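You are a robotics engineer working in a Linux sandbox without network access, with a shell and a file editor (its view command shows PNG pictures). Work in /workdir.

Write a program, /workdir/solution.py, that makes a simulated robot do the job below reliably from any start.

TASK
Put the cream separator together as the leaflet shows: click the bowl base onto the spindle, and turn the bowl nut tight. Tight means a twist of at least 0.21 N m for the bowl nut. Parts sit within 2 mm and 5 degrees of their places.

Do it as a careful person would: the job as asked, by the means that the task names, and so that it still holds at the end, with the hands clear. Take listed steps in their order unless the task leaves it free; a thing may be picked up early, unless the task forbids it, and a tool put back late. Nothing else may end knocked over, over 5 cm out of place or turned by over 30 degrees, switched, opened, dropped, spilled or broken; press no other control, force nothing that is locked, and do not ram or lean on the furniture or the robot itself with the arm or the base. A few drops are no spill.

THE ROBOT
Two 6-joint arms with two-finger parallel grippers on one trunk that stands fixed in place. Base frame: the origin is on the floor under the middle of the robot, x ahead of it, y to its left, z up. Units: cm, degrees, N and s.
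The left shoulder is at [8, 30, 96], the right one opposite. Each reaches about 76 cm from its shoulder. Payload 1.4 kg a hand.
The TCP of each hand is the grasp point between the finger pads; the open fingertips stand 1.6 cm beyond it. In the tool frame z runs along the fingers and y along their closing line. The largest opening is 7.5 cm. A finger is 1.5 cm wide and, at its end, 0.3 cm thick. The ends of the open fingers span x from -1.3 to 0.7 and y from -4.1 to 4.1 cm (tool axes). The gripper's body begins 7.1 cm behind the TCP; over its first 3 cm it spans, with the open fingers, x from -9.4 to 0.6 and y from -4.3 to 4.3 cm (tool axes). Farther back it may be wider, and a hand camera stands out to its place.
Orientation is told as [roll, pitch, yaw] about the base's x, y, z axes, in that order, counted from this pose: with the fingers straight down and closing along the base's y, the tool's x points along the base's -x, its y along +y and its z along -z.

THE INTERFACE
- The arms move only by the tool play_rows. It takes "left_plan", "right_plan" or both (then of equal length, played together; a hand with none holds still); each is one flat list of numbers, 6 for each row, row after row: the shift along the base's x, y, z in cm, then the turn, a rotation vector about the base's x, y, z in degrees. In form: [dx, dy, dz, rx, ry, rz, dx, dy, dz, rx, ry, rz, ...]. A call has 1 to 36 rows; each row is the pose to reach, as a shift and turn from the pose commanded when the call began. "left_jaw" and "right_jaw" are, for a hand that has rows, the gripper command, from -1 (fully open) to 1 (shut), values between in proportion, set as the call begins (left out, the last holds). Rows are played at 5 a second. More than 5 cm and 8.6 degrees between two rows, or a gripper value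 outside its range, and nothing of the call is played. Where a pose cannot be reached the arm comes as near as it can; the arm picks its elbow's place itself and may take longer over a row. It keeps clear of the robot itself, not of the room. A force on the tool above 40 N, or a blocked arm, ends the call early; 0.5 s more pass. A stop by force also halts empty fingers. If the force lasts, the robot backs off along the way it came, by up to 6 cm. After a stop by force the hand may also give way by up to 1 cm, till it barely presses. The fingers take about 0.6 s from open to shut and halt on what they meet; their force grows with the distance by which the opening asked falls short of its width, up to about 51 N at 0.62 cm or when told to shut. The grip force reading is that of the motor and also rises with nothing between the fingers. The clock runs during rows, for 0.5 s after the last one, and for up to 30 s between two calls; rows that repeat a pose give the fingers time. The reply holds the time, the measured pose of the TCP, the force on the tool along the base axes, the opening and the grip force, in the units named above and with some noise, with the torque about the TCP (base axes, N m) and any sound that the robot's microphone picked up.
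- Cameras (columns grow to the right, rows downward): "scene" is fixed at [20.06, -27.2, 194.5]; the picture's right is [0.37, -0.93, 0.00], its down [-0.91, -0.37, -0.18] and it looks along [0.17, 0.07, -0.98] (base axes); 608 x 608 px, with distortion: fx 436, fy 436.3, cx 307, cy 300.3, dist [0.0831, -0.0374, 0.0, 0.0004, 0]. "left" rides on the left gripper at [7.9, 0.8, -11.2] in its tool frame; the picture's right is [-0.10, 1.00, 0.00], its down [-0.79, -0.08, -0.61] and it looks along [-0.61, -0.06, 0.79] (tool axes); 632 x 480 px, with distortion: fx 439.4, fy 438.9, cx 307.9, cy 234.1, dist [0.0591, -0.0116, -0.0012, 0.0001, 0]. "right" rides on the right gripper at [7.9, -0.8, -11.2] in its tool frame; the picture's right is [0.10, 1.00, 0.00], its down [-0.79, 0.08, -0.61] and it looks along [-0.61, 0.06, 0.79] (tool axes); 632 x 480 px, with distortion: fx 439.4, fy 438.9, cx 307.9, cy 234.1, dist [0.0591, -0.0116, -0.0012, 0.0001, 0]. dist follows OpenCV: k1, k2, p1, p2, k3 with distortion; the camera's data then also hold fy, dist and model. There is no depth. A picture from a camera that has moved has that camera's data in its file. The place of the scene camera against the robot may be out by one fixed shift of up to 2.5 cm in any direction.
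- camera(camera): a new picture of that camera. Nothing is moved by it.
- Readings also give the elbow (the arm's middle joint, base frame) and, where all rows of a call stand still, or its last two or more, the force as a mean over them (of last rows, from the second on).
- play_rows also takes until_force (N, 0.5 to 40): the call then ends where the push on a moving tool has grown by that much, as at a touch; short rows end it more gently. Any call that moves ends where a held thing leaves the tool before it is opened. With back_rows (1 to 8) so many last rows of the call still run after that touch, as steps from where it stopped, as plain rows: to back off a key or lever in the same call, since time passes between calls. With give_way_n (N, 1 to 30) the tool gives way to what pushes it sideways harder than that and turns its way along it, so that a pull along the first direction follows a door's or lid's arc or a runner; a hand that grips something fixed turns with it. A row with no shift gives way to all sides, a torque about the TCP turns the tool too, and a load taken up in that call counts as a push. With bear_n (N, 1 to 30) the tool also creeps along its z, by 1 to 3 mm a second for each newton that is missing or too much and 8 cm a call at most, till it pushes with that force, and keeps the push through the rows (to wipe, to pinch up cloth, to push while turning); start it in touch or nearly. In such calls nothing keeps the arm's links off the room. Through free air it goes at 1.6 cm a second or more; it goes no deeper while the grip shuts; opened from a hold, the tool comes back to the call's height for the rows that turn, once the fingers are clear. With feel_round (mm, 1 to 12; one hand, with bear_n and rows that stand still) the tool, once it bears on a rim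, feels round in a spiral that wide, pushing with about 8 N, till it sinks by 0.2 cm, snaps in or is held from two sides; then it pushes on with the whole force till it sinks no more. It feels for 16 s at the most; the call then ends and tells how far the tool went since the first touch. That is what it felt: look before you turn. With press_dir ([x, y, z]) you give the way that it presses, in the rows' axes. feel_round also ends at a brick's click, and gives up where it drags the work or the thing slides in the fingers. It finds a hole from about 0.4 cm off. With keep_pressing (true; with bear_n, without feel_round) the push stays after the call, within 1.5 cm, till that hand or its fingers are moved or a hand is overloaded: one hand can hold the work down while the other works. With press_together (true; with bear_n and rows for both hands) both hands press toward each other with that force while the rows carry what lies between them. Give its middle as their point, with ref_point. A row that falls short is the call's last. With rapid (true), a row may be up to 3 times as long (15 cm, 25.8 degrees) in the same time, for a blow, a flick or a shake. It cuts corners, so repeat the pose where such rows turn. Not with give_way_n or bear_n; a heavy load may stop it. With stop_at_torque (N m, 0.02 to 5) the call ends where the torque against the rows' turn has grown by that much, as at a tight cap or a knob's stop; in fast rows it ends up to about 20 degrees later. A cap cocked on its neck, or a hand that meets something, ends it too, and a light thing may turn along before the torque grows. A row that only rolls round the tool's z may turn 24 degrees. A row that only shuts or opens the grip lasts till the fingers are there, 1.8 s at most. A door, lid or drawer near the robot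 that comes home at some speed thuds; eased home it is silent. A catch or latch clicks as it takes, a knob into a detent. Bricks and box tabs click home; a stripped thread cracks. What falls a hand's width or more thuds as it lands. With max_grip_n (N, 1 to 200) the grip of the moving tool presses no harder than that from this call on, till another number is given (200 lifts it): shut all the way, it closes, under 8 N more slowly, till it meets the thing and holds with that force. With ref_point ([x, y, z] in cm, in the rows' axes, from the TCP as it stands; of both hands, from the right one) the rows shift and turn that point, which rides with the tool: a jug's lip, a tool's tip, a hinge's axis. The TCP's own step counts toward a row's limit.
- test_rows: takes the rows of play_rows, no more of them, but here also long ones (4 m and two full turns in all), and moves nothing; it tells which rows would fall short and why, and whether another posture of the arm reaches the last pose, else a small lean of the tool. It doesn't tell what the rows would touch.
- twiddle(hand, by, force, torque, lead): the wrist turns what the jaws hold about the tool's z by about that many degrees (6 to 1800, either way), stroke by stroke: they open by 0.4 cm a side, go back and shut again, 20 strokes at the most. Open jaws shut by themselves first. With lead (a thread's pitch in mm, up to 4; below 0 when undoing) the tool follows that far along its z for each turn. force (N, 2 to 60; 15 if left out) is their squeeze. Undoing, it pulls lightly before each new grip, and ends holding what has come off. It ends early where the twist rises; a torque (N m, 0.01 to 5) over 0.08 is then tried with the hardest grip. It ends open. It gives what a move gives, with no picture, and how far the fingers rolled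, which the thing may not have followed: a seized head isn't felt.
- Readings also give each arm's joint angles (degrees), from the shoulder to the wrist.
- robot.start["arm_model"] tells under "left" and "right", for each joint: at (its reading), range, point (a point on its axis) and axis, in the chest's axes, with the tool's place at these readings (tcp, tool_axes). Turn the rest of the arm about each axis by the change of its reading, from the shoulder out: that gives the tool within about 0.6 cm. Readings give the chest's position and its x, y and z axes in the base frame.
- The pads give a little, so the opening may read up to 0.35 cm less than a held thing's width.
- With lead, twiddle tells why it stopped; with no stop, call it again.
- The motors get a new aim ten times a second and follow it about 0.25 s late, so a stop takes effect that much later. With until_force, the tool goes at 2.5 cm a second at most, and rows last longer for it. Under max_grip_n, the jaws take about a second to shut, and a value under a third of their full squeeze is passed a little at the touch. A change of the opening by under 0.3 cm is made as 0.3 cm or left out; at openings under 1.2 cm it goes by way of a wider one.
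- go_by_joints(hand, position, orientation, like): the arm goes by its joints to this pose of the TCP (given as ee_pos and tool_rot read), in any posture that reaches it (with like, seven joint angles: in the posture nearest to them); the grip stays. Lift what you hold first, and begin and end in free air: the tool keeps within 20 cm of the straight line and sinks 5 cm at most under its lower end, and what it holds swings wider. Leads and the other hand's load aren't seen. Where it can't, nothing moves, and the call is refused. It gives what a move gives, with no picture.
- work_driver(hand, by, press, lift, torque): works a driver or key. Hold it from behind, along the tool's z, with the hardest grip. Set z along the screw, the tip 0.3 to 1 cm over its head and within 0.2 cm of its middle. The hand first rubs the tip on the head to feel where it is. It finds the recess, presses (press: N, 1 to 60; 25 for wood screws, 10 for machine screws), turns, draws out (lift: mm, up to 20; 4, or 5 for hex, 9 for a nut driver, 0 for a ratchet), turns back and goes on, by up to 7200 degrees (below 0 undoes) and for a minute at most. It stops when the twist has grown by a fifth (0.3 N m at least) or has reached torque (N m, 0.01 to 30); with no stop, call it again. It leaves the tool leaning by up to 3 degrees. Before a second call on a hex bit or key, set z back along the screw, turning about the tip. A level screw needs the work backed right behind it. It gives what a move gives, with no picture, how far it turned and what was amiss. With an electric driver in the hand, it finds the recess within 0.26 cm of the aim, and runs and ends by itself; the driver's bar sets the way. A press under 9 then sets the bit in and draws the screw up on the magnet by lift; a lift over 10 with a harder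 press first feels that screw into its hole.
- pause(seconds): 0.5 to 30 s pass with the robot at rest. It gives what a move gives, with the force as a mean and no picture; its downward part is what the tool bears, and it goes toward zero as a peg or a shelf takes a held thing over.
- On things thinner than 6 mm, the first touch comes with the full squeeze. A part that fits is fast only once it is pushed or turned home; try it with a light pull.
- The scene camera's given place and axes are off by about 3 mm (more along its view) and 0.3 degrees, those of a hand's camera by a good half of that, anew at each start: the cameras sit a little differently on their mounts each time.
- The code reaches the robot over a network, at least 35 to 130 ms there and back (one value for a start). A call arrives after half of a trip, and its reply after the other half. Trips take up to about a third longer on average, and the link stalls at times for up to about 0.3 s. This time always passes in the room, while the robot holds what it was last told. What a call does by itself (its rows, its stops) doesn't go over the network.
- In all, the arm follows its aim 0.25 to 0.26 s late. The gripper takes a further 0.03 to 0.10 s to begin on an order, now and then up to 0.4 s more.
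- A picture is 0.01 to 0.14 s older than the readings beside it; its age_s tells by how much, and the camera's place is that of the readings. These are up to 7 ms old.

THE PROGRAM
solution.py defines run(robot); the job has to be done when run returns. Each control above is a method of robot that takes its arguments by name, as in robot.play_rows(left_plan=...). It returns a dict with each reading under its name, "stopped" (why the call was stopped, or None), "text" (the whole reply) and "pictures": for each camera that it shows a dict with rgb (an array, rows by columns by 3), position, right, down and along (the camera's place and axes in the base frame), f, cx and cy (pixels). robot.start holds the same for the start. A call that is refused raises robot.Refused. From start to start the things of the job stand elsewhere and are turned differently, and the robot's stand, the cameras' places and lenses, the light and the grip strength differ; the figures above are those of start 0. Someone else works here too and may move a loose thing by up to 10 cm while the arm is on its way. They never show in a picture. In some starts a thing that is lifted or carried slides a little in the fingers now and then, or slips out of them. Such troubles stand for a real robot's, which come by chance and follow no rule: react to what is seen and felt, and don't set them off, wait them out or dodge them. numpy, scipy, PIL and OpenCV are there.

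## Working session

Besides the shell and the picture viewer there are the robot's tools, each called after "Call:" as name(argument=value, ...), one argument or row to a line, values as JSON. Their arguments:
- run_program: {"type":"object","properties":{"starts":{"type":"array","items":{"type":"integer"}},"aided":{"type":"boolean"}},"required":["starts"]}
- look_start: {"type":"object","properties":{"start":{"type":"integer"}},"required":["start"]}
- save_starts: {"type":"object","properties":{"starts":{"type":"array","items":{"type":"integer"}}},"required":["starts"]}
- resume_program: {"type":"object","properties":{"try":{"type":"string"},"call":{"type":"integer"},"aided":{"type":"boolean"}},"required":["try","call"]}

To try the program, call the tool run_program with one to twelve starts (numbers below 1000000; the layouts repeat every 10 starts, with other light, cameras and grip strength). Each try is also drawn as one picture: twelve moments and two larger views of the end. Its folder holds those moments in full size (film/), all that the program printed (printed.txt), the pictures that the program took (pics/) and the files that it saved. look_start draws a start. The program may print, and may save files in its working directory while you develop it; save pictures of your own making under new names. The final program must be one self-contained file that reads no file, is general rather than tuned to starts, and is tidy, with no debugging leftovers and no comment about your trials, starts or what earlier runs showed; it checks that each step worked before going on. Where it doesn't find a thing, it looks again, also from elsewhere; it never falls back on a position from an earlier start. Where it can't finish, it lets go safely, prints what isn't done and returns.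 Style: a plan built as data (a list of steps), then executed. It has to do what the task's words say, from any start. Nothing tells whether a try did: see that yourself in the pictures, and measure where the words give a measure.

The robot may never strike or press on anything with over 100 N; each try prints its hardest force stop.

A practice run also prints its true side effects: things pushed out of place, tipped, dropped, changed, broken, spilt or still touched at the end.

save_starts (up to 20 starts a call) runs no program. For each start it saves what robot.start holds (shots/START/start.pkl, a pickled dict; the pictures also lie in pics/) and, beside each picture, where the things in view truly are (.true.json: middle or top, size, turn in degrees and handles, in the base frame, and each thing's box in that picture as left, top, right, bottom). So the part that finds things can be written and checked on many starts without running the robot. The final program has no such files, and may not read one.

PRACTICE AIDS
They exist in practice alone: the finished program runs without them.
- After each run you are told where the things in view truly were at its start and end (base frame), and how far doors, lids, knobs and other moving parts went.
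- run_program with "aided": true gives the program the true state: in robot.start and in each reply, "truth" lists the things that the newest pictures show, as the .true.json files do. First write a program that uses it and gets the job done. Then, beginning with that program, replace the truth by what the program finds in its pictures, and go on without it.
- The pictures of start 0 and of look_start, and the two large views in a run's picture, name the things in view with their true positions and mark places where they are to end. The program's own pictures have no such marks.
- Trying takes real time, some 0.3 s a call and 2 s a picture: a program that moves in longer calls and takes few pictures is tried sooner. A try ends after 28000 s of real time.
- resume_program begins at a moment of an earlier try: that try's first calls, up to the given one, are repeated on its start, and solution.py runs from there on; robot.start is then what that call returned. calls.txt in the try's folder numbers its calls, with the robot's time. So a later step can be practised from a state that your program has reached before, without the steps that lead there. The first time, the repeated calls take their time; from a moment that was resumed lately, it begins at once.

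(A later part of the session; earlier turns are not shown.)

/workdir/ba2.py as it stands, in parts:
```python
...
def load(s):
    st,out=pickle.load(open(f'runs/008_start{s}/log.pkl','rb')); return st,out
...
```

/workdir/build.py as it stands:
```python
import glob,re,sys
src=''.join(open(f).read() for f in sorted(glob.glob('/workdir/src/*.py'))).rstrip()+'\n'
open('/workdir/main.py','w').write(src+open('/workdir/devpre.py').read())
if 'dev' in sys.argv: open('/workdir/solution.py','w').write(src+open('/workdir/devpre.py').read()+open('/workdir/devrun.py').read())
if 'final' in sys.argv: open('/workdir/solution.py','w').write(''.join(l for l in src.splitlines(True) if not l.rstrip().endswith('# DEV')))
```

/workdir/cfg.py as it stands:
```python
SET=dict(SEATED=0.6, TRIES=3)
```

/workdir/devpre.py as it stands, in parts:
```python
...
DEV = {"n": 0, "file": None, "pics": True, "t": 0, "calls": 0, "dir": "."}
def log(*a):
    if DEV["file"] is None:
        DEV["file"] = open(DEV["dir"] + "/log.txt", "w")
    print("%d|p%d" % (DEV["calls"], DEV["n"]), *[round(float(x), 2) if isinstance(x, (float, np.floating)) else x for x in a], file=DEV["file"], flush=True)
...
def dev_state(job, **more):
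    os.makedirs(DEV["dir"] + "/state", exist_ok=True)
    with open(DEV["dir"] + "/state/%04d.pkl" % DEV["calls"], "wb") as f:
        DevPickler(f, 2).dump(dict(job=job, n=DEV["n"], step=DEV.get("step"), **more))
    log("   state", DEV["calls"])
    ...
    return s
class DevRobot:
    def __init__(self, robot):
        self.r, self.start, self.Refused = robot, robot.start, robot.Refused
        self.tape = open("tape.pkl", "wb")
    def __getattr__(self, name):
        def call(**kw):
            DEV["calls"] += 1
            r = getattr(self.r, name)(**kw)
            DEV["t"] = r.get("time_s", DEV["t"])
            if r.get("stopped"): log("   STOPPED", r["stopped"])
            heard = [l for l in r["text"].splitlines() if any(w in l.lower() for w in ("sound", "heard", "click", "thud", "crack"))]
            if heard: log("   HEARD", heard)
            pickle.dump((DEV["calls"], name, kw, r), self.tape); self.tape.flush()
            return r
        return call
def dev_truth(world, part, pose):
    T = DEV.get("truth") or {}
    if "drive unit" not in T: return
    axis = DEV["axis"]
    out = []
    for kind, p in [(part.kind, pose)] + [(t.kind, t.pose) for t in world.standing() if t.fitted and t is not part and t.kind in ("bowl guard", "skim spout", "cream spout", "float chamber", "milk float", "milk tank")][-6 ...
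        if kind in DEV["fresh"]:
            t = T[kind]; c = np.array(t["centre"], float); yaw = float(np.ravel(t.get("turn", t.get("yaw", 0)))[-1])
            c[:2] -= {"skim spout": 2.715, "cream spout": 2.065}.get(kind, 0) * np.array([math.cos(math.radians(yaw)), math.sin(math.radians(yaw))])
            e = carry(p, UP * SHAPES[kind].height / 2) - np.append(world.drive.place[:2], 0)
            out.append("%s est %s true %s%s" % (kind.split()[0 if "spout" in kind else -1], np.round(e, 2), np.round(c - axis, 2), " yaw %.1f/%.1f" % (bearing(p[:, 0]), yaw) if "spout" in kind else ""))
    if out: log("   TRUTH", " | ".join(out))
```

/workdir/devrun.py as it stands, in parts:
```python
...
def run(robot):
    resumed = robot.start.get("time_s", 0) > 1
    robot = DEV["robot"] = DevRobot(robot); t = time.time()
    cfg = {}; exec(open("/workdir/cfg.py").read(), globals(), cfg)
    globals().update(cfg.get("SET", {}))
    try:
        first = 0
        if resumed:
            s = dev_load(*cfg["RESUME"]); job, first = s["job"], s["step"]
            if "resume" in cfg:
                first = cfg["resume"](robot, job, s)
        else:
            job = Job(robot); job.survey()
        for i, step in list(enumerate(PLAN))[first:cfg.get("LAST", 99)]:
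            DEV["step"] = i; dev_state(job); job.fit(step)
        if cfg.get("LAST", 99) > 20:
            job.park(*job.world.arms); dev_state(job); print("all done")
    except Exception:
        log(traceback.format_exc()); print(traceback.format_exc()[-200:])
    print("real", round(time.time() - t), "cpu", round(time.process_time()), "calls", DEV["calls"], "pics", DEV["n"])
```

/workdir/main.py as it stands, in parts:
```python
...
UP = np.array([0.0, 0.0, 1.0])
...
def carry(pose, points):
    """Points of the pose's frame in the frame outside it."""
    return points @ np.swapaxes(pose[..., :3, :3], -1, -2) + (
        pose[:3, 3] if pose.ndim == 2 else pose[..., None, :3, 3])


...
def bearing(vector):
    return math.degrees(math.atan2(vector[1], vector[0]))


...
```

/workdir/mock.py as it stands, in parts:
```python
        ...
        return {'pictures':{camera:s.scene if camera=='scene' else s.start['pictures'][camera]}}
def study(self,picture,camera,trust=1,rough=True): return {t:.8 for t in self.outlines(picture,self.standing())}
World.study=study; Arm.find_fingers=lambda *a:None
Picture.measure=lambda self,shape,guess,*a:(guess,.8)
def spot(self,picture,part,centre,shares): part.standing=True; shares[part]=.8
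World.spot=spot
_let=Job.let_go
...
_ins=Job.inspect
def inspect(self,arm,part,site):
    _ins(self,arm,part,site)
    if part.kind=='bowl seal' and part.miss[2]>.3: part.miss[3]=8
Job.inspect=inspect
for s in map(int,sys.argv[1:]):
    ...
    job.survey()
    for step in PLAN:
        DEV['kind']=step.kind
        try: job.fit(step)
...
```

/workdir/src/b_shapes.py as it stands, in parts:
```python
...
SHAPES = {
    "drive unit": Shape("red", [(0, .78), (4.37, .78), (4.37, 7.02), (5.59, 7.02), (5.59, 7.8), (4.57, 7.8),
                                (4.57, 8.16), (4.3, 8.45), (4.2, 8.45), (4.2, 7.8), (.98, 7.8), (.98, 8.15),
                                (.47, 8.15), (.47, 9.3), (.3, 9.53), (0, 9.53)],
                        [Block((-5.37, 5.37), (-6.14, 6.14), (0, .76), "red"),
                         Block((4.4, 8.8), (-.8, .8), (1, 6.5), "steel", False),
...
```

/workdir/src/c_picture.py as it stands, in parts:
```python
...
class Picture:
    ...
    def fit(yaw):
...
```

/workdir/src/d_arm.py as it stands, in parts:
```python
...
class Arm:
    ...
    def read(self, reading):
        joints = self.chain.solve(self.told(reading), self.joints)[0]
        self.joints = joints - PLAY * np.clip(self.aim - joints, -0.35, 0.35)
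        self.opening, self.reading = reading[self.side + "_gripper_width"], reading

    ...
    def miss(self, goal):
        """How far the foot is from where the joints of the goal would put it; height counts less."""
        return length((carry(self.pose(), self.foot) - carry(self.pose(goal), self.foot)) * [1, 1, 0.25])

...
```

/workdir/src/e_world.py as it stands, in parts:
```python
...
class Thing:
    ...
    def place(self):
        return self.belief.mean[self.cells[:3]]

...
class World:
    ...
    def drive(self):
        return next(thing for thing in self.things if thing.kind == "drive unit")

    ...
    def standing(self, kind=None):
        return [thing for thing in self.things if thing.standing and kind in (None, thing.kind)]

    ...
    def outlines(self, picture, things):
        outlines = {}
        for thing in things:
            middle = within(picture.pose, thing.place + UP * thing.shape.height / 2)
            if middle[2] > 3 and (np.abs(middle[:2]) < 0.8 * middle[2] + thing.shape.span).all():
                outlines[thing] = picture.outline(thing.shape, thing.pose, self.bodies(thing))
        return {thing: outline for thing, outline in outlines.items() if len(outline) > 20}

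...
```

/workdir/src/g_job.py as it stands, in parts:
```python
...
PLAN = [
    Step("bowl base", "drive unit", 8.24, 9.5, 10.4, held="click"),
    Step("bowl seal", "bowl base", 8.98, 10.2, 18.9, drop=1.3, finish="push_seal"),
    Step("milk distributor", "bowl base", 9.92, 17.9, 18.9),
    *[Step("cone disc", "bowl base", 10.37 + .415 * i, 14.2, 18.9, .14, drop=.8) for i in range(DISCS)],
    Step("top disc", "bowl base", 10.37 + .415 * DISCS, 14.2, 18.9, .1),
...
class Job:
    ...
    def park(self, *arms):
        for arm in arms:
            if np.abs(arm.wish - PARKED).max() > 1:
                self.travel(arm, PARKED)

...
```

```bash
cd /workdir && cat src/c_picture.py
```

```text
# ---------------------------------------------------------------- pictures

# Each colour as log(red / green), log(blue / green) and log(brightness / the table's), then their spreads.
COLOURS = {
    "table": (-.17, -.035, -.1, .05, .05, .45),
    "steel": (.01, -.01, .3, .07, .07, .6),
    "white": (.01, -.03, .8, .05, .05, .3),
    "black": (.02, -.02, -.7, .10, .10, .3),
    "red": (.85, -.13, -.1, .26, .10, .5),
    "brass": (.25, -.85, -.1, .15, .32, .6),
    "wood": (.23, -.27, .3, .07, .08, .4),
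    "blue": (-.35, .4, 0, .17, .12, .5),
}
WAYS = 8
SURE = 0.3


def slopes_of(rgb, blur):
    soft = 8 * np.sqrt(cv2.GaussianBlur(rgb.astype(np.float32), (0, 0), blur) + 6)
    return [cv2.Sobel(soft, cv2.CV_32F, dx, 1 - dx, scale=1 / 8) for dx in (1, 0)]


class Picture:
    """A picture with its lens, its camera's pose and the pixels that the robot does not cover."""

    def __init__(self, shot):
        self.rgb = shot["rgb"]
        self.size = np.array(self.rgb.shape[1::-1])
        self.focal = np.array([shot["f"], shot.get("fy", shot["f"])])
        self.centre = np.array([shot["cx"], shot["cy"]])
        self.lens = np.array(shot.get("dist", np.zeros(5)), float)
        self.pose = frame(squared_up([shot["right"], shot["down"], shot["along"]]), shot["position"])
        self.free = np.ones(self.rgb.shape[:2], np.uint8)
        self.slopes = slopes_of(self.rgb, 0.7)
        self.layers = {}

    @property
    def eye(self):
        return self.pose[:3, 3]

    def depth(self, points):
        return (points - self.eye) @ self.pose[:3, 2]

    def scale(self, point):
        """Pixels to the centimetre at a point."""
        return self.focal[0] / max(length(point - self.eye), 5)

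    def project(self, points):
        local = within(self.pose, points)
        x, y = (np.clip(local[..., i] / np.maximum(local[..., 2], 1e-3), -1.4, 1.4) for i in (0, 1))
        k1, k2, p1, p2, k3 = self.lens
        r = x * x + y * y
        grow = 1 + np.minimum(r, 1.5) * k1 + np.minimum(r, 1.5) ** 2 * (k2 + np.minimum(r, 1.5) * k3)
        return self.centre + self.focal * np.stack([x * grow + 2 * p1 * x * y + p2 * (r + 2 * x * x),
                                                    y * grow + p1 * (r + 2 * y * y) + 2 * p2 * x * y], -1)

    def at_height(self, pixels, height):
        """The points of a level plane that the pixels show."""
        matrix = np.array([[self.focal[0], 0, self.centre[0]], [0, self.focal[1], self.centre[1]], [0, 0, 1]])
        flat = cv2.undistortPoints(np.array(pixels, float).reshape(-1, 1, 2), matrix, self.lens).reshape(-1, 2)
        rays = np.c_[flat, np.ones(len(flat))] @ self.pose[:3, :3].T
        return self.eye + rays * ((height - self.eye[2]) / np.minimum(rays[:, 2:], -1e-3))

    def cover(self, points, margin):
        """Marks what lies behind the hull of the points as unseen."""
        hull = cv2.convexHull(np.round(self.project(points)).astype(np.int32))
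        cv2.fillConvexPoly(self.free, hull, 0)
        cv2.polylines(self.free, [hull], True, 0, 2 * margin)

    def shows(self, pixels):
        cell = np.round(pixels).astype(int)
        kept = np.clip(cell, 3, self.size - 4)
        return (cell == kept).all(-1) & (self.free[kept[..., 1], kept[..., 0]] > 0)

    def across(self, points, tangents):
        """Where edge points show, and the directions across the edges there."""
        pixels = self.project(points)
        along = self.project(points + 0.01 * tangents) - pixels
        return pixels, along[:, ::-1] * [1, -1] / (length(along)[:, None] + 1e-12)

    def nearest_edges(self, pixels, normals, reach):
        """How far along each normal a clear edge lies, and how clear it is."""
        steps = np.arange(-reach - 0.5, reach + 0.6, 0.5)
        line = pixels[:, None] + steps[:, None] * normals[:, None]
        total = 0
        for aside in (-1.5, 0, 1.5):
            spots = (line + aside * (normals[:, ::-1] * [-1, 1])[:, None]).astype(np.float32)
            for slope, share in zip(self.slopes, normals.T):
                total = total + cv2.remap(slope, spots, None, cv2.INTER_LINEAR) * share[:, None, None]
        strength = np.sqrt((total ** 2).mean(2)) / 3 * self.shows(line)
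        before, here, after = strength[:, :-2], strength[:, 1:-1], strength[:, 2:]
        merit = (here >= before) & (here > after) & (before > 0) & (after > 0)
        merit = merit * np.minimum(here, 6 + 0.15 * here) * np.exp(-(steps[1:-1] / reach) ** 2)
        best = np.arange(len(pixels)), merit.argmax(1)
        bend = np.minimum(before[best] - 2 * here[best] + after[best], -1e-6)
        fine = np.clip(0.25 * (before[best] - after[best]) / bend, -0.3, 0.3)
        return steps[1:-1][best[1]] + fine, here[best] * (merit[best] > 0)

    def outline(self, shape, pose, others):
        """The points of a shape's outline, in its own frame, that this picture should show."""
        local = shape.outline(within(pose, self.eye), 4 / self.scale(pose[:3, 3]))
        points, _, out = np.moveaxis(placed(local, pose), 1, 0)
        seen = self.shows(self.project(points)) & (self.depth(points) > 4)
        seen[seen] = in_sight((points + 0.04 * out)[seen], self.eye, others)
        return local[seen]

    def pull(self, outline, reach, pivot):
        """Matches outline points to the picture's edges.

        Returns the normal equations for a shift and turn of the points about the pivot, and the
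        share of them that lie on an edge.
        """
        points, slack = outline[:, 0], max(1.0, self.scale(outline[:, 0].mean(0)) / 22)
        reach *= slack
        pixels, normals = self.across(points, outline[:, 1])
        miss, strength = self.nearest_edges(pixels, normals, reach)
        rates = np.stack([((self.project(points + 0.01 * e) - pixels) * normals).sum(1) * 100 for e in np.eye(3)], 1)
        rates = np.c_[rates, np.radians(np.cross(points - pivot, rates))]
        weight = np.clip((strength - 0.8) / 3, 0, 1) / (1 + (miss / (0.3 * reach)) ** 2) ** 2
        weight *= 0.4 / (1 + weight.sum() / 60) / slack ** 2
        on_edge = (np.abs(miss) < slack) & (strength > 1.2)
        return rates.T @ (rates * weight[:, None]), rates.T @ (weight * miss), on_edge.mean()

    def measure(self, shape, guess, others, pivot, spread, floor=-math.inf):
        """Fits a shape's pose above a floor, from a guess with a covariance of shift and turn about the pivot.

        Returns the pose and the share of its outline that lies on edges; what the fit hides counts as missed.
        """
        expected = 0.9 * len(self.outline(shape, guess, others))
        joint = frame(np.eye(3), pivot)
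        hung, firmness = np.linalg.inv(joint) @ guess, np.linalg.inv(spread)
        middle = carry(guess, UP * shape.height / 2)
        shifts, scores = self.match([(shape, guess)], 3 * math.sqrt(spread.diagonal()[:3].max()) * self.scale(middle), others)
        slid = self.pose[:3, :2] @ shifts[scores.argmax()] * self.depth(middle) / self.focal[0]
        fits = []
        for shift, reaches in ((np.zeros(3), (5, 4, 3, 2, 2)), (slid, (9, 7, 5, 4, 3, 2, 2))):
            moved, share = nudged(joint, np.append(shift, np.zeros(3))), 0
            for reach in reaches:
                outline = placed(self.outline(shape, moved @ hung, others), moved @ hung)
                if len(outline) < 12:
                    share = 0
                    break
                info, draw, share = self.pull(outline, reach, moved[:3, 3])
                moved = nudged(moved, np.linalg.solve(info + firmness, draw - firmness @ step_between(joint, moved)))
            pose = moved @ hung
            fits.append((pose, share * min(1, len(outline) / max(expected, 1)) * (pose[2, 3] > floor)))
        return max(fits, key=lambda fit: fit[1])

    def best_fit(self, shape, guesses, enough, *terms):
        """Measures a shape from the first guess and, unless that share is enough, from the others too."""
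        fits = [self.measure(shape, guesses[0], *terms)]
        if fits[0][1] < enough:
            fits += [self.measure(shape, guess, *terms) for guess in guesses[1:]]
        return max(fits, key=lambda fit: fit[1] + 0.04 * (fit is fits[0]))

    def tones(self, rgb):
        """Log colour ratios and brightness, balanced by the table's green."""
        def logs(values):
            r, g, b = np.moveaxis(np.log(values.astype(np.float32) + 4), -1, 0)
            return np.stack([r - g, b - g, np.maximum(r, g) / 2 + g / 2], -1)

        sample = cv2.blur(self.rgb, (5, 5))[::4, ::4][self.free[::4, ::4] > 0]
        sample = logs(sample[sample[:, 1] > 25])
        sample = sample[sample[:, 1] < 0.12]
        green = sample[sample[:, 0] < np.percentile(sample[:, 0], 8) + 0.06]
        return logs(rgb) - (np.median(green, 0) - [*COLOURS["table"][:2], 0]).astype(np.float32)

    def layer(self, shrink):
        """Maps of a shrunken picture: edge evidence by direction, the odds of each colour, what is seen."""
        if shrink not in self.layers:
            def small(image):
                how = cv2.INTER_AREA if shrink >= 1 else cv2.INTER_CUBIC
                return np.maximum(cv2.resize(image, None, fx=1 / shrink, fy=1 / shrink, interpolation=how), 0)

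            rgb = small(self.rgb.astype(np.float32))
            gx, gy = slopes_of(rgb, 0.6)
            edges = [np.tanh(np.sqrt(((gx * math.cos(a) + gy * math.sin(a)) ** 2).mean(2)) / 4)
                     for a in np.arange(WAYS) * math.pi / WAYS]
            edges = [cv2.GaussianBlur(edges[i] - edges[i - WAYS // 2], (0, 0), 0.5) for i in range(WAYS)]
            tones = self.tones(cv2.GaussianBlur(rgb, (0, 0), 0.6))
            odds = np.array([np.exp(-0.5 * (((tones - c[:3]) / c[3:]) ** 2).sum(-1)) for c in COLOURS.values()])
            odds = np.minimum(2 * odds / (odds.sum(0) + 0.02), 1)
            seen = small(self.free.astype(np.float32)) > 0.9
            self.layers[shrink] = np.concatenate([edges, odds, [seen]]).astype(np.float32) * seen
        return self.layers[shrink]

    def match(self, members, radius, others=()):
        """Slides the look of some shapes, given with their poses, over the picture by up to a radius in pixels.

        Returns the shifts and a score of up to 1 for each.
        """
        place = members[0][1][:3, 3]
        shrink = self.shrink_at(place)
        maps = self.layer(shrink)
        span = math.ceil(radius / shrink)
        shifts = np.stack(np.meshgrid(*[np.arange(-span, span + 1)] * 2), -1).reshape(-1, 2)

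        def share(pixels, planes):
            cells = np.round((pixels + 0.5) / shrink - 0.5).astype(int)
            total, seen = np.zeros((2, 2 * span + 1, 2 * span + 1), np.float32)
            for (x, y), plane in zip(cells - span, planes):
                x0, y0 = max(x, 0), max(y, 0)
                x1, y1 = min(x + 2 * span + 1, maps.shape[2]), min(y + 2 * span + 1, maps.shape[1])
                if x0 < x1 and y0 < y1:
                    total[y0 - y:y1 - y, x0 - x:x1 - x] += maps[plane, y0:y1, x0:x1]
                    seen[y0 - y:y1 - y, x0 - x:x1 - x] += maps[-1, y0:y1, x0:x1]
            return (total / np.maximum(seen, 0.5 * len(cells) + 8)).ravel()

        edges, skin, planes, about = look_of(members, others, self.eye, 2.5 * shrink / self.scale(place))
        edge = share(self.project(edges[:, 0]), self.ways(edges))
        own = plane_of(members[0][0].colour)
        colour = share(self.project(skin), planes) - 0.5 * share(self.project(about), [own] * len(about))
        return shifts * shrink, np.sqrt(np.maximum(edge, 0) * np.maximum(colour, 0))

    def glance(self, points, planes, shrink):
        """The values of a layer's maps where the points show."""
        maps = self.layer(shrink)
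        cells = np.round((self.project(points) + 0.5) / shrink - 0.5).astype(int)
        kept = np.clip(cells, 0, np.array(maps.shape[:0:-1]) - 1)
        return maps[planes, kept[..., 1], kept[..., 0]] * (cells == kept).all(-1)

    def shrink_at(self, place):
        return 2.0 ** round(math.log2(max(self.scale(place), 4) / 8))

    def ways(self, outline):
        """The maps that hold the edges of an outline."""
        normals = self.across(outline[:, 0], outline[:, 1])[1]
        return np.round(np.arctan2(normals[:, 1], normals[:, 0]) / math.pi * WAYS).astype(int) % WAYS


def plane_of(colour):
    return WAYS + list(COLOURS).index(colour)


def placed(outline, pose):
    outline = outline @ pose[:3, :3].T
    outline[:, 0] += pose[:3, 3]
    return outline


def in_sight(points, eye, bodies):
    """Which points none of the bodies, each a shape and its pose, hides from the eye."""
    seen = np.ones(len(points), bool)
    for shape, pose in bodies:
        seen[seen] = ~shape.hides(within(pose, points[seen]), within(pose, eye))
    return seen


def look_of(members, others, eye, gap):
    """The outline of a group of shapes, points on its skin with their colours' maps, and points beside it."""
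    def unhidden(points):
        return in_sight(points, eye, [*members, *others])

    edges, skin, planes = [], [], []
    for shape, pose in members:
        outline = placed(shape.outline(within(pose, eye), gap, blocks=False), pose)
        edges.append(outline[unhidden(outline[:, 0] + 0.04 * outline[:, 2])])
        points, normals = np.moveaxis(shape.surface(max(shape.radius / 8, 0.3)) @ pose[:3, :3].T, 1, 0)
        points = points + pose[:3, 3] + 0.04 * normals
        facing = (normals * (eye - points)).sum(1) / length(eye - points)
        points = points[(facing > np.arange(len(points)) * 0.618 % 1) & unhidden(points)]
        skin.append(points)
        planes += [plane_of(shape.colour)] * len(points)
    shape, pose = members[0]
    angles = np.linspace(0, 2 * math.pi, 24, False)
    hole = shape.corners[:, 0].min() - 0.7
    rings = [(shape.radius + 0.8, 0), (shape.radius + 0.8, shape.height / 2)] + [(hole, 0)] * int(hole > 1)
    about = carry(pose, np.concatenate([turned(ring, angles) for ring in rings]))
    return np.concatenate(edges), np.concatenate(skin), planes, about[unhidden(about)]


def group_at(kind, place):
    """The shapes seen where a part waits: itself and its stand, if that is round."""
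    members = [(SHAPES[kind], upright(place))]
    stand, height = STANDS.get(kind, (None, 0))
    if stand and SHAPES[stand].radius and abs(place[2] - TABLE - height) < 0.5:
        members.append((SHAPES[stand], upright(place - UP * height)))
    return members


def search(picture, kind, height, low, high):
    """Where a kind of part may stand at a height between two corners of the table: (score, place), best first."""
    shape = SHAPES[kind]
    tile = min(length(np.append((np.array(low) + high) / 2, height) - picture.eye) / 8, 12)
    lift = UP * shape.height / 2
    corners = tile / 2 * np.array([[1, 1, 0], [1, -1, 0], [-1, 1, 0], [-1, -1, 0]])
    probes = np.array([[x, y, 0] for x, y in itertools.product(np.arange(-1, 1.01, 0.04), repeat=2)])
    found = []
    for x, y in itertools.product(*(np.arange(a + tile / 2, b + tile / 2, tile) for a, b in zip(low, high))):
        place = np.array([x, y, height])
        about = place + lift + probes * (tile / 2 + shape.radius)
        tint = picture.glance(about, plane_of(shape.colour), picture.shrink_at(place))
        if picture.depth(place) < 8 or tint.mean() * (tile + 2 * shape.radius) ** 2 < 0.35 * shape.radius ** 2:
            continue
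        pixel = picture.project(place + lift)
        radius = min(np.abs(picture.project(place + lift + corners) - pixel).max(), 100)
        shifts, scores = picture.match(group_at(kind, place), radius)
        places = picture.at_height(pixel + shifts, height + lift[2]) - lift
        scores = scores * (np.abs(places - place).max(1) < 0.55 * tile)
        while scores.max() > 0.25:
            best = scores.argmax()
            found.append((float(scores[best]), places[best]))
            scores = scores * (length(places - places[best]) > 2.5)
    kept = []
    for score, place in sorted(found, key=lambda hit: -hit[0]):
        if all(length(place - other) > 2.5 for _, other in kept):
            kept.append((score, place))
    return kept


def open_hits(kind, hits, taken):
    """The good hits at places that no other part, given by its kind and place, takes up."""
    return [(score, place) for score, place in hits if score > SURE and all(
        length(place[:2] - spot[:2]) > 0.8 * (SHAPES[kind].radius + SHAPES[other].radius) for other, spot in taken)]


def share_out(wanted, hits):
    """Gives each wanted kind its best place, the clearest cases first: a list of kinds and places."""
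    wanted, given = list(wanted), []

    def lead(kind):
        scores = [score for score, _ in open_hits(kind, hits[kind], given)] + [SURE] * 9
        return scores[0] - scores[wanted.count(kind)]

    while wanted:
        kind = max(wanted, key=lead)
        wanted.remove(kind)
        given += [(kind, place) for _, place in open_hits(kind, hits[kind], given)[:1]]
    return given


def facing(picture, shape, place, about=0, span=180):
    """The yaw, within a span to either side of another, at which a shape's blocks best fit the picture."""
    def fit(yaw):
        pose, total = upright(place, yaw), 0
        eye = within(pose, picture.eye)
        for block in shape.blocks:
            top = np.array([[x, y, block.z[1] + 0.05] for x in np.linspace(*block.x, 9)[1:-1]
                            for y in np.linspace(*block.y, 7)[1:-1]])
            top = carry(pose, top[~shape.hides(top, eye)])
            total += picture.glance(top, plane_of(block.colour), shrink).sum() / (len(top) + 3)
        edges = placed(shape.outline(eye, 0.4, section=False), pose)
        return total + picture.glance(edges[:, 0], picture.ways(edges), shrink).sum() / (len(edges) + 3)

    shrink = picture.shrink_at(place)
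    return max(about + np.arange(-span, span, 2.0), key=fit)
```

```bash
cd /workdir && sed -n 295,372p src/d_arm.py
```

```text
            reading = self.robot.play_rows(**{self.side + "_plan": rows.ravel().tolist()}, **options)
        except self.robot.Refused as refusal:
            self.wish = self.aim
            raise Trouble(f"a move was refused: {refusal}") from refusal
        short = "out of reach" in reading["text"]
        why = reading["stopped"] or short and "a pose was out of reach"
        self.aim = self.chain.solve(self.told(reading), self.joints)[0] if why else aims[-1]
        self.read(reading)
        if why:
            self.wish, self.ways = self.aim, np.zeros(6)
            log("   SHORT" if short else "   ", [line for line in self.reading["text"].splitlines() if "reach" in line])  # DEV
            if short:
                with suppress(self.robot.Refused):
                    self.read(self.robot.go_by_joints(
                        hand=self.side, position=reading[self.side + "_ee_pos"],
                        orientation=reading[self.side + "_tool_rot"], like=reading[self.side + "_joint angles"]))
            raise Stopped(why)

    def ramp(self, stations, pace=3.0):
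        """Rows through joint stations, no more than the pace in centimetres apart."""
        rows = []
        for start, end in zip(stations, stations[1:]):
            way = np.abs(end - start) @ length(self.chain.rates((start + end) / 2)[:, :3])
            turn = np.abs(end - start).sum()
            poses = self.chain.pose(np.linspace(start, end, 2 + int(max(way / 8, turn / 15))))
            steps = step_between(poses[:-1], poses[1:])
            longest = max(length(steps[:, :3]).max(), length(steps[:, 3:]).max() / 2)
            rows += list(np.linspace(start, end, 1 + max(1, math.ceil(longest * len(steps) / pace)))[1:])
        return np.array(rows)

    def run_up(self, pose):
        """The joints from which the tool comes down to a pose with every joint well under way."""
        goal, above = self.solve(raised(pose, np.array([0, 2.5])))[0]
        lead = above - goal
        lead[SIDEWAYS] = -1
        return goal + np.sign(lead) * np.maximum(np.abs(lead), 1.4)

    def station(self, pose, below):
        """The joints for a pose, with the resting ones set for a height below it, as they will not follow."""
        goal, lower = self.solve(raised(pose, np.array([0, -below])))[0]
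        goal[SIDEWAYS] = lower[SIDEWAYS]
        return goal

    def miss(self, goal):
        """How far the foot is from where the joints of the goal would put it; height counts less."""
        return length((carry(self.pose(), self.foot) - carry(self.pose(goal), self.foot)) * [1, 1, 0.25])

    def settle(self, pose, below, within_cm):
        """Comes to a pose from above, again and again, till the foot is truly over its place."""
        goal, start = self.station(pose, below), self.run_up(pose)
        for attempt in range(8):
            self.play(np.vstack([self.ramp([self.wish, start], 1.5), np.linspace(start, goal, 6), goal]))
            error = np.clip(goal - self.joints, -1, 1)
            log("   settle", carry(self.pose(), self.foot) - carry(self.pose(goal), self.foot), "err", error, "bias", self.bias)  # DEV
            if self.miss(goal) < within_cm * (1 + 0.12 * attempt):
                break
            self.bias += error * max(0.8 - 0.2 * attempt, 0.35)

    def slide(self, *goals, pace=0.5):
        """Goes straight up or down through poses, with the resting joints slack."""
        poses = [self.pose(self.wish)]
        for goal in goals:
            way = step_between(poses[-1], goal)
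            count = max(2, math.ceil(length(way[:3]) / pace))
            poses += list(nudged(poses[-1], np.outer(np.minimum(np.arange(1, count + 2) / count, 1), way)))
        path = self.solve(np.array(poses[1:]))[0]
        path[:, SIDEWAYS] = self.wish[SIDEWAYS]
        self.ways[SIDEWAYS] = 0
        self.play(path)

    def offset(self, pose):
        """How far the foot is from where the pose would have it: outward, to the left and up."""
        return (carry(self.pose(), self.foot) - carry(pose, self.foot)) @ spin(UP * self.azimuth(pose[:3, 3]))

    def trim(self, pose, within_cm, height_cm):
        """Bobs straight up and down again till the foot is neither too far out nor too high or low."""
        for attempt in range(6):
            out, _, up = self.offset(pose)
```

```bash
cd /workdir && ls runs | tail -12; ls shots | head -30; python3 - <<'E'
import json,glob
for s in (0,1,2,3,11,12):
    for f in glob.glob(f'shots/{s}/pics/*scene*.true.json'):
        d=json.load(open(f))
        L=d if isinstance(d,list) else d.get('things',d)
        for t in L:
            if 'drive' in str(t.get('name')): print(s,t)
E
cat runs/023_start55/printed.txt | tail -30; ls runs/023_start55
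```

```text
021_start41
021_start42
021_start44
022_start41
023_start50
023_start51
023_start52
023_start53
023_start55
023_start56
023_start57
023_start59
0
1
10
11
12
13
14
15
16
17
18
19
2
3
4
5
6
7
8
9
Trying again, as the bowl nut does not come tight.
Trying again, as the tank stopper does not go down to its place.
Trying again, as the tank stopper is not to be seen standing on the table.
^^^
  File "solution.py", line 1662, in find
    raise Trouble(f"the {part.kind} is not to be seen standing on the table")
<run_path>.Trouble: the tank stopper is not to be seen standing on the table

real 7587 cpu 268 calls 1159 pics 282
calls.txt
dev
film
film.png
log.txt
pics
poses.pkl
printed.txt
solution.py
state
tape.pkl
```

```bash
cd /workdir && ls shots/1 shots/1/pics; head -c 1500 shots/1/pics/000_scene.true.json; echo; python3 - <<'E'
import pickle
for s in (20,21,32,23,24,25,26,27,28,29):
    st,out=pickle.load(open(f'runs/010_start{s}/log.pkl','rb'))
    for t in st.get('truth',[])+out[0][2]['truth']:
        if 'drive' in t['name']: print(s,t); break
E
```

```text
shots/1:
pics
start.pkl

shots/1/pics:
000_left.json
000_left.png
000_left.true.json
000_right.json
000_right.png
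000_right.true.json
000_scene.json
000_scene.png
000_scene.true.json
{"time_s": 0.0, "things": [{"name": "bowl seal", "centre": [42.1, -37.8, 76.2], "size": [6.3, 6.3, 0.4], "yaw": -77.0, "tilt": 0, "foot_top_z": [76.0, 76.4], "box": [358, 445, 391, 480]}, {"name": "milk distributor", "centre": [40.1, -20.8, 76.7], "size": [5.0, 5.0, 5.4], "yaw": -85.0, "tilt": 0, "foot_top_z": [74.0, 79.4], "box": [293, 393, 317, 418]}, {"name": "cone disc", "centre": [43.0, 26.0, 76.7], "size": [5.0, 5.0, 1.3], "yaw": -90.0, "tilt": 0, "foot_top_z": [76.1, 77.4], "box": [167, 229, 177, 243]}, {"name": "cone disc", "centre": [43.0, 17.8, 76.7], "size": [5.0, 5.0, 1.3], "yaw": -90.0, "tilt": 0, "foot_top_z": [76.1, 77.4], "box": [177, 250, 202, 273]}, {"name": "cone disc", "centre": [43.1, 9.6, 76.7], "size": [5.0, 5.0, 1.3], "yaw": -90.0, "tilt": 0, "foot_top_z": [76.1, 77.4], "box": [203, 276, 228, 299]}, {"name": "cone disc", "centre": [43.2, 1.4, 76.7], "size": [5.0, 5.0, 1.3], "yaw": -90.0, "tilt": 0, "foot_top_z": [76.1, 77.4], "box": [229, 304, 254, 327]}, {"name": "cone disc", "centre": [51.2, 26.1, 76.7], "size": [5.0, 5.0, 1.3], "yaw": -90.0, "tilt": 0, "foot_top_z": [76.1, 77.4], "box": [182, 201, 205, 222]}, {"name": "cone disc", "centre": [51.2, 17.9, 76.7], "size": [5.0, 5.0, 1.3], "yaw": -90.0, "tilt": 0, "foot_top_z": [76.1, 77.4], "box": [207, 226, 231, 248]}, {"name": "cone disc", "centre": [51.3, 9.7, 76.7], "size": [5.0, 5.0, 1.3], "yaw": -90.0, "tilt": 0, "foot_top_z": [76.1, 77.4], "box": [232, 251, 256, 274]}, {"name": "top disc", "centr
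```

```bash
cd /workdir && python3 - <<'E'
import json,glob,collections
names=collections.Counter()
for f in glob.glob('shots/*/pics/*.true.json'):
    d=json.load(open(f))
    for t in d['things']:
        names[t['name']]+=1
        if 'drive' in t['name']: print(f,t)
print(names)
E
grep -l drive runs/*/printed.txt | head; python3 - <<'E'
import pickle,glob
for f in sorted(glob.glob('/workdir/runs/*/log.pkl'))[:12]:
    try:
        o=pickle.load(open(f,'rb'))
    except Exception as e: print(f,e); continue
    def walk(x):
        if isinstance(x,dict):
            if 'truth' in x:
                for t in x['truth']:
                    if 'drive' in t['name']: yield t
            for v in x.values():
                if isinstance(v,(dict,list,tuple)): yield from walk(v)
        elif isinstance(x,(list,tuple)):
            for v in x:
                if isinstance(v,(dict,list,tuple)): yield from walk(v)
    L=list(walk(o)); print(f,len(L),L[:1])
E
```

```text
Counter({'cone disc': 420, 'bowl seal': 60, 'milk distributor': 60, 'top disc': 60, 'bowl hood': 60, 'bowl guard': 60, 'skim spout': 60, 'cream spout': 60, 'float chamber': 60, 'milk float': 60})
/workdir/runs/003_start2/log.pkl 0 []
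/workdir/runs/004_start2/log.pkl 0 []
/workdir/runs/005_start2/log.pkl 0 []
/workdir/runs/007_start2/log.pkl 0 []
/workdir/runs/008_start12/log.pkl 0 []
/workdir/runs/008_start2/log.pkl 0 []
/workdir/runs/008_start22/log.pkl 0 []
/workdir/runs/009_start2/log.pkl 0 []
/workdir/runs/010_start20/log.pkl 0 []
/workdir/runs/010_start21/log.pkl 0 []
/workdir/runs/010_start23/log.pkl 0 []
/workdir/runs/010_start24/log.pkl 0 []
```

```bash
cd /workdir && python3 - <<'E'
import pickle,glob,collections
for f in sorted(glob.glob('/workdir/runs/0[01]*/log.pkl')):
    try: o=pickle.load(open(f,'rb'))
    except Exception as e: continue
    N=collections.Counter(); ex={}
    def walk(x):
        if isinstance(x,dict):
            if 'truth' in x:
                for t in x['truth']: N[t['name']]+=1; ex[t['name']]=t
            for v in x.values():
                if isinstance(v,(dict,list,tuple)): walk(v)
        elif isinstance(x,(list,tuple)):
            for v in x:
                if isinstance(v,(dict,list,tuple)): walk(v)
    walk(o); print(f,dict(N))
    if 'start2/' in f and ('008' in f or '004' in f):
        for k in ex: print('   ',ex[k])
E
```

```text
/workdir/runs/003_start2/log.pkl {'bowl seal': 5, 'milk distributor': 5, 'cone disc': 35, 'top disc': 5, 'bowl hood': 5, 'bowl guard': 5, 'skim spout': 5, 'cream spout': 5, 'float chamber': 5, 'milk float': 5}
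/workdir/runs/004_start2/log.pkl {'bowl seal': 38, 'milk distributor': 38, 'cone disc': 266, 'top disc': 38, 'bowl hood': 38, 'bowl guard': 38, 'skim spout': 38, 'cream spout': 38, 'float chamber': 38, 'milk float': 38}
    {'name': 'bowl seal', 'centre': [43.5, -38.0, 76.2], 'size': [6.3, 6.3, 0.4], 'yaw': -90.0, 'tilt': 0, 'foot_top_z': [76.0, 76.4]}
    {'name': 'milk distributor', 'centre': [48.2, -12.0, 76.7], 'size': [5.0, 5.0, 5.4], 'yaw': -88.0, 'tilt': 0, 'foot_top_z': [74.0, 79.4]}
    {'name': 'cone disc', 'centre': [51.1, 7.2, 76.7], 'size': [5.0, 5.0, 1.3], 'yaw': -89.0, 'tilt': 0, 'foot_top_z': [76.1, 77.4]}
    {'name': 'top disc', 'centre': [51.3, -1.0, 77.6], 'size': [5.0, 5.0, 3.0], 'yaw': -89.0, 'tilt': 0, 'foot_top_z': [76.1, 79.1]}
    {'name': 'bowl hood', 'centre': [43.2, -48.2, 77.6], 'size': [6.3, 6.3, 7.2], 'yaw': -121.0, 'tilt': 0, 'foot_top_z': [74.0, 81.2]}
    {'name': 'bowl guard', 'centre': [54.4, -28.1, 76.7], 'size': [10.1, 10.1, 5.4], 'yaw': -98.0, 'tilt': 0, 'foot_top_z': [74.0, 79.4]}
    {'name': 'skim spout', 'centre': [67.4, 6.6, 75.2], 'size': [16.4, 11.0, 2.5], 'yaw': 73.0, 'tilt': 0, 'foot_top_z': [74.0, 76.5]}
    {'name': 'cream spout', 'centre': [70.6, -29.3, 75.2], 'size': [15.1, 11.0, 2.5], 'yaw': -73.0, 'tilt': 0, 'foot_top_z': [74.0, 76.5]}
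    {'name': 'float chamber', 'centre': [57.5, -41.5, 76.2], 'size': [11.0, 11.0, 4.5], 'yaw': -90.0, 'tilt': 0, 'foot_top_z': [74.0, 78.5]}
    {'name': 'milk float', 'centre': [54.0, -57.5, 75.0], 'size': [5.2, 5.2, 2.1], 'yaw': -101.0, 'tilt': 0, 'foot_top_z': [74.0, 76.1]}
/workdir/runs/005_start2/log.pkl {}
/workdir/runs/007_start2/log.pkl {'bowl seal': 76, 'milk distributor': 76, 'cone disc': 532, 'top disc': 76, 'bowl hood': 76, 'bowl guard': 76, 'skim spout': 76, 'cream spout': 76, 'float chamber': 76, 'milk float': 76}
/workdir/runs/008_start12/log.pkl {'bowl seal': 181, 'milk distributor': 181, 'cone disc': 1267, 'top disc': 181, 'bowl hood': 181, 'bowl guard': 181, 'skim spout': 181, 'cream spout': 181, 'float chamber': 181, 'milk float': 181}
/workdir/runs/008_start2/log.pkl {'bowl seal': 181, 'milk distributor': 181, 'cone disc': 1267, 'top disc': 181, 'bowl hood': 181, 'bowl guard': 181, 'skim spout': 181, 'cream spout': 181, 'float chamber': 181, 'milk float': 181}
    {'name': 'bowl seal', 'centre': [43.5, -38.0, 76.2], 'size': [6.3, 6.3, 0.4], 'yaw': -90.0, 'tilt': 0, 'foot_top_z': [76.0, 76.4]}
    {'name': 'milk distributor', 'centre': [48.2, -12.0, 76.7], 'size': [5.0, 5.0, 5.4], 'yaw': -88.0, 'tilt': 0, 'foot_top_z': [74.0, 79.4]}
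    {'name': 'cone disc', 'centre': [51.1, 7.2, 76.7], 'size': [5.0, 5.0, 1.3], 'yaw': -89.0, 'tilt': 0, 'foot_top_z': [76.1, 77.4]}
    {'name': 'top disc', 'centre': [51.3, -1.0, 77.6], 'size': [5.0, 5.0, 3.0], 'yaw': -89.0, 'tilt': 0, 'foot_top_z': [76.1, 79.1]}
    {'name': 'bowl hood', 'centre': [43.2, -48.2, 77.6], 'size': [6.3, 6.3, 7.2], 'yaw': -121.0, 'tilt': 0, 'foot_top_z': [74.0, 81.2]}
    {'name': 'bowl guard', 'centre': [54.4, -28.1, 76.7], 'size': [10.1, 10.1, 5.4], 'yaw': -98.0, 'tilt': 0, 'foot_top_z': [74.0, 79.4]}
    {'name': 'skim spout', 'centre': [67.4, 6.6, 75.2], 'size': [16.4, 11.0, 2.5], 'yaw': 73.0, 'tilt': 0, 'foot_top_z': [74.0, 76.5]}
    {'name': 'cream spout', 'centre': [70.6, -29.3, 75.2], 'size': [15.1, 11.0, 2.5], 'yaw': -73.0, 'tilt': 0, 'foot_top_z': [74.0, 76.5]}
    {'name': 'float chamber', 'centre': [57.5, -41.5, 76.2], 'size': [11.0, 11.0, 4.5], 'yaw': -90.0, 'tilt': 0, 'foot_top_z': [74.0, 78.5]}
    {'name': 'milk float', 'centre': [54.0, -57.5, 75.0], 'size': [5.2, 5.2, 2.1], 'yaw': -101.0, 'tilt': 0, 'foot_top_z': [74.0, 76.1]}
/workdir/runs/008_start22/log.pkl {'bowl seal': 181, 'milk distributor': 181, 'cone disc': 1267, 'top disc': 181, 'bowl hood': 181, 'bowl guard': 181, 'skim spout': 181, 'cream spout': 181, 'float chamber': 181, 'milk float': 181}
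/workdir/runs/009_start2/log.pkl {'bowl seal': 34, 'milk distributor': 34, 'cone disc': 238, 'top disc': 34, 'bowl hood': 34, 'bowl guard': 34, 'skim spout': 34, 'cream spout': 34, 'float chamber': 34, 'milk float': 34}
/workdir/runs/010_start20/log.pkl {'bowl seal': 7, 'milk distributor': 7, 'cone disc': 49, 'top disc': 7, 'bowl hood': 7, 'bowl guard': 7, 'skim spout': 7, 'cream spout': 7, 'float chamber': 7, 'milk float': 7}
/workdir/runs/010_start21/log.pkl {'bowl seal': 7, 'milk distributor': 7, 'cone disc': 49, 'top disc': 7, 'bowl hood': 7, 'bowl guard': 7, 'skim spout': 7, 'cream spout': 7, 'float chamber': 7, 'milk float': 7}
/workdir/runs/010_start23/log.pkl {'bowl seal': 7, 'milk distributor': 7, 'cone disc': 49, 'top disc': 7, 'bowl hood': 7, 'bowl guard': 7, 'skim spout': 7, 'cream spout': 7, 'float chamber': 7, 'milk float': 7}
/workdir/runs/010_start24/log.pkl {'bowl seal': 7, 'milk distributor': 7, 'cone disc': 49, 'top disc': 7, 'bowl hood': 7, 'bowl guard': 7, 'skim spout': 7, 'cream spout': 7, 'float chamber': 7, 'milk float': 7}
/workdir/runs/010_start25/log.pkl {'bowl seal': 7, 'milk distributor': 7, 'cone disc': 49, 'top disc': 7, 'bowl hood': 7, 'bowl guard': 7, 'skim spout': 7, 'cream spout': 7, 'float chamber': 7, 'milk float': 7}
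/workdir/runs/010_start26/log.pkl {'bowl seal': 7, 'milk distributor': 7, 'cone disc': 49, 'top disc': 7, 'bowl hood': 7, 'bowl guard': 7, 'skim spout': 7, 'cream spout': 7, 'float chamber': 7, 'milk float': 7}
/workdir/runs/010_start27/log.pkl {'bowl seal': 7, 'milk distributor': 7, 'cone disc': 49, 'top disc': 7, 'bowl hood': 7, 'bowl guard': 7, 'skim spout': 7, 'cream spout': 7, 'float chamber': 7, 'milk float': 7}
/workdir/runs/010_start28/log.pkl {'bowl seal': 7, 'milk distributor': 7, 'cone disc': 49, 'top disc': 7, 'bowl hood': 7, 'bowl guard': 7, 'skim spout': 7, 'cream spout': 7, 'float chamber': 7, 'milk float': 7}
/workdir/runs/010_start29/log.pkl {'bowl seal': 7, 'milk distributor': 7, 'cone disc': 49, 'top disc': 7, 'bowl hood': 7, 'bowl guard': 7, 'skim spout': 7, 'cream spout': 7, 'float chamber': 7, 'milk float': 7}
/workdir/runs/010_start32/log.pkl {'bowl seal': 7, 'milk distributor': 7, 'cone disc': 49, 'top disc': 7, 'bowl hood': 7, 'bowl guard': 7, 'skim spout': 7, 'cream spout': 7, 'float chamber': 7, 'milk float': 7}
```

```bash
cd /workdir && python3 - <<'E'
s=open('devpre.py').read()
a=s.index('class DevRobot:'); 
s=s[:a]+'''def dev_truth(world, part, pose):
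    T = DEV.get("truth") or {}
    out = []
    below = [(t.kind, t.pose) for t in world.standing() if t.fitted and t is not part and t.kind in ("bowl guard", "skim spout", "cream spout", "float chamber", "milk float", "milk tank")]
    for kind, p in [(part.kind, pose)] + below[-6:]:
        e = carry(p, UP * SHAPES[kind].height / 2) - np.append(world.drive.place[:2], 0)
        name = kind.split()[0 if "spout" in kind else -1]
        if kind in T and kind != "cone disc":
            t = T[kind]; c = np.array(t["centre"], float); yaw = float(t["yaw"])
            c[:2] -= {"skim spout": 2.715, "cream spout": 2.065}.get(kind, 0) * np.array([math.cos(math.radians(yaw)), math.sin(math.radians(yaw))])
            out.append("%s est %s true %s t%s%s" % (name, np.round(e, 2), np.round(c, 2), t["tilt"], " yaw %.1f/%.1f" % (bearing(p[:, 0]) - world.drive.yaw, yaw) if "spout" in kind else ""))
        else:
            out.append("%s est %s" % (name, np.round(e, 2)))
    if T: log("   TRUTH", " | ".join(out))
'''
open('devpre.py','w').write(s)
s=open('devrun.py').read()
s=s.replace('''            if r.get("stopped")''','''            if r.get("truth"): DEV["truth"] = {t["name"]: t for t in r["truth"]}
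            if r.get("stopped")''')
s=s.replace('''        for i, step in list(enumerate(PLAN))[first:cfg.get("LAST", 99)]:
            DEV["step"] = i; dev_state(job); job.fit(step)
        if cfg.get("LAST", 99) > 20:
            job.park(*job.world.arms); dev_state(job); print("all done")
''','''        for i in [i for i in cfg.get("STEPS", range(20)) if i >= first]:
            DEV["step"] = i; dev_state(job); job.fit(PLAN[i])
        job.park(*job.world.arms); dev_state(job); print("all done")
''')
open('devrun.py','w').write(s)
open('cfg.py','w').write('STEPS=range(13,20)\n')
s=open('mock.py').read()
s=s.replace("def study(self,picture,camera,trust=1,rough=True): return {t:.8 for t in self.outlines(picture,self.standing())}","def study(self,picture,camera,trust=1,rough=True): return {t:.8 for t in self.outlines(picture,self.standing())}, .8")
s=s.replace("Picture.measure=lambda self,shape,guess,*a:(guess,.8)","Picture.measure=lambda self,shape,guess,*a:(guess,.8)\n_fa=facing\nmain.facing=lambda p,s,pl,about=0,span=180: _fa(p,s,pl) if span==180 else about")
s=s.replace('''    _ins(self,arm,part,site)
    if part.kind=='bowl seal' and part.miss[2]>.3: part.miss[3]=8
''','''    ok=_ins(self,arm,part,site)
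    if part.kind=='bowl seal' and part.miss[2]>.3: part.miss[3]=8
    return ok
''')
s=s.replace("    for step in PLAN:\n","    for step in [PLAN[i] for i in eval(os.environ.get('STEPS','range(20)'))]:\n")
open('mock.py','w').write(s)
E
python3 build.py; (OMP_NUM_THREADS=1 timeout 560 python3 mock.py 20 21 32 > v/mock_a.txt 2>&1 & OMP_NUM_THREADS=1 STEPS='range(13,20)' timeout 560 python3 mock.py 23 24 25 26 27 28 29 > v/mock_b.txt 2>&1; wait); cat v/mock_a.txt v/mock_b.txt
```

```text
20 cpu 58 sim 1090 calls 493
21 cpu 77 sim 1297 calls 551
32 cpu 83 sim 1298 calls 542
Trying again, as there is no free way for the arm.
Trying again, as there is no free way for the arm.
Trying again, as there is no free way for the arm.
Trying again, as there is no free way for the arm.
Trying again, as there is no free way for the arm.
23 FAILED milk tank there is no free way for the arm
Trying again, as there is no free way for the arm.
Trying again, as there is no free way for the arm.
Trying again, as there is no free way for the arm.
Trying again, as there is no free way for the arm.
Trying again, as there is no free way for the arm.
23 FAILED tank stopper there is no free way for the arm
Traceback (most recent call last):
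  File "/workdir/mock.py", line 72, in <module>
    job.park(*job.world.arms)
    ~~~~~~~~^^^^^^^^^^^^^^^^^
  File "/workdir/main.py", line 1619, in park
    self.travel(arm, PARKED)
    ~~~~~~~~~~~^^^^^^^^^^^^^
  File "/workdir/main.py", line 1612, in travel
    stations = route(self.world, arm, goal)
  File "/workdir/main.py", line 1553, in route
    raise Trouble("there is no free way for the arm")
main.Trouble: there is no free way for the arm
```

```bash
cd /workdir && grep -n -B12 -m1 TROUBLE v/m23/log.txt | cut -c1-220; grep -h "route" v/m2[01]/log.txt v/m32/log.txt | awk '$4>0.15' | sort -k4 -n | tail
```

```text
200-145|p0   plan milk tank [64.57  6.   74.  ] 12 6 direct 5.5 [np.float64(5.5)]
201-145|p0 LEG milk tank right 50 1 swing 18.43 3.69 to [ 58.02 -12.78  94.68]
202-146|p0   route 1 0.0
203-147|p0   route 9 0.1
204-150|p0    settle [-0. -0.  0.] err [ 0.  0. -0.  0.  0. -0.] bias [0. 0. 0. 0. 0. 0.]
205-151|p0   look right jump [ 0.  0.  0.  0. -0.  0.] tank80
206-151|p0   aim 0 0.0
207-152|p0    trim [-0. -0.  0.] err [ 0.  0. -0.  0.  0. -0.]
208-154|p0   shut [-0. -0.  0.] 0.42 0.1
209-156|p0   look right jump [ 0.  0.  0. -0.  0.  0.] 
210-156|p0   load 0.8 moved [ 0.  0. -0. -0. -0.  0.] tilt 0.0 opening 0.42
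211-156|p0   route 28 1.58
212:156|p0 TROUBLE there is no free way for the arm 
81|p0   route 28 0.19
91|p0   route 28 0.21
387|p0   route 28 0.3
72|p0   route 28 0.32
72|p0   route 28 0.32
396|p0   route 28 0.43
389|p0   route 28 0.44
195|p0   route 28 0.78
177|p0   route 28 0.87
194|p0   route 28 1.06
```

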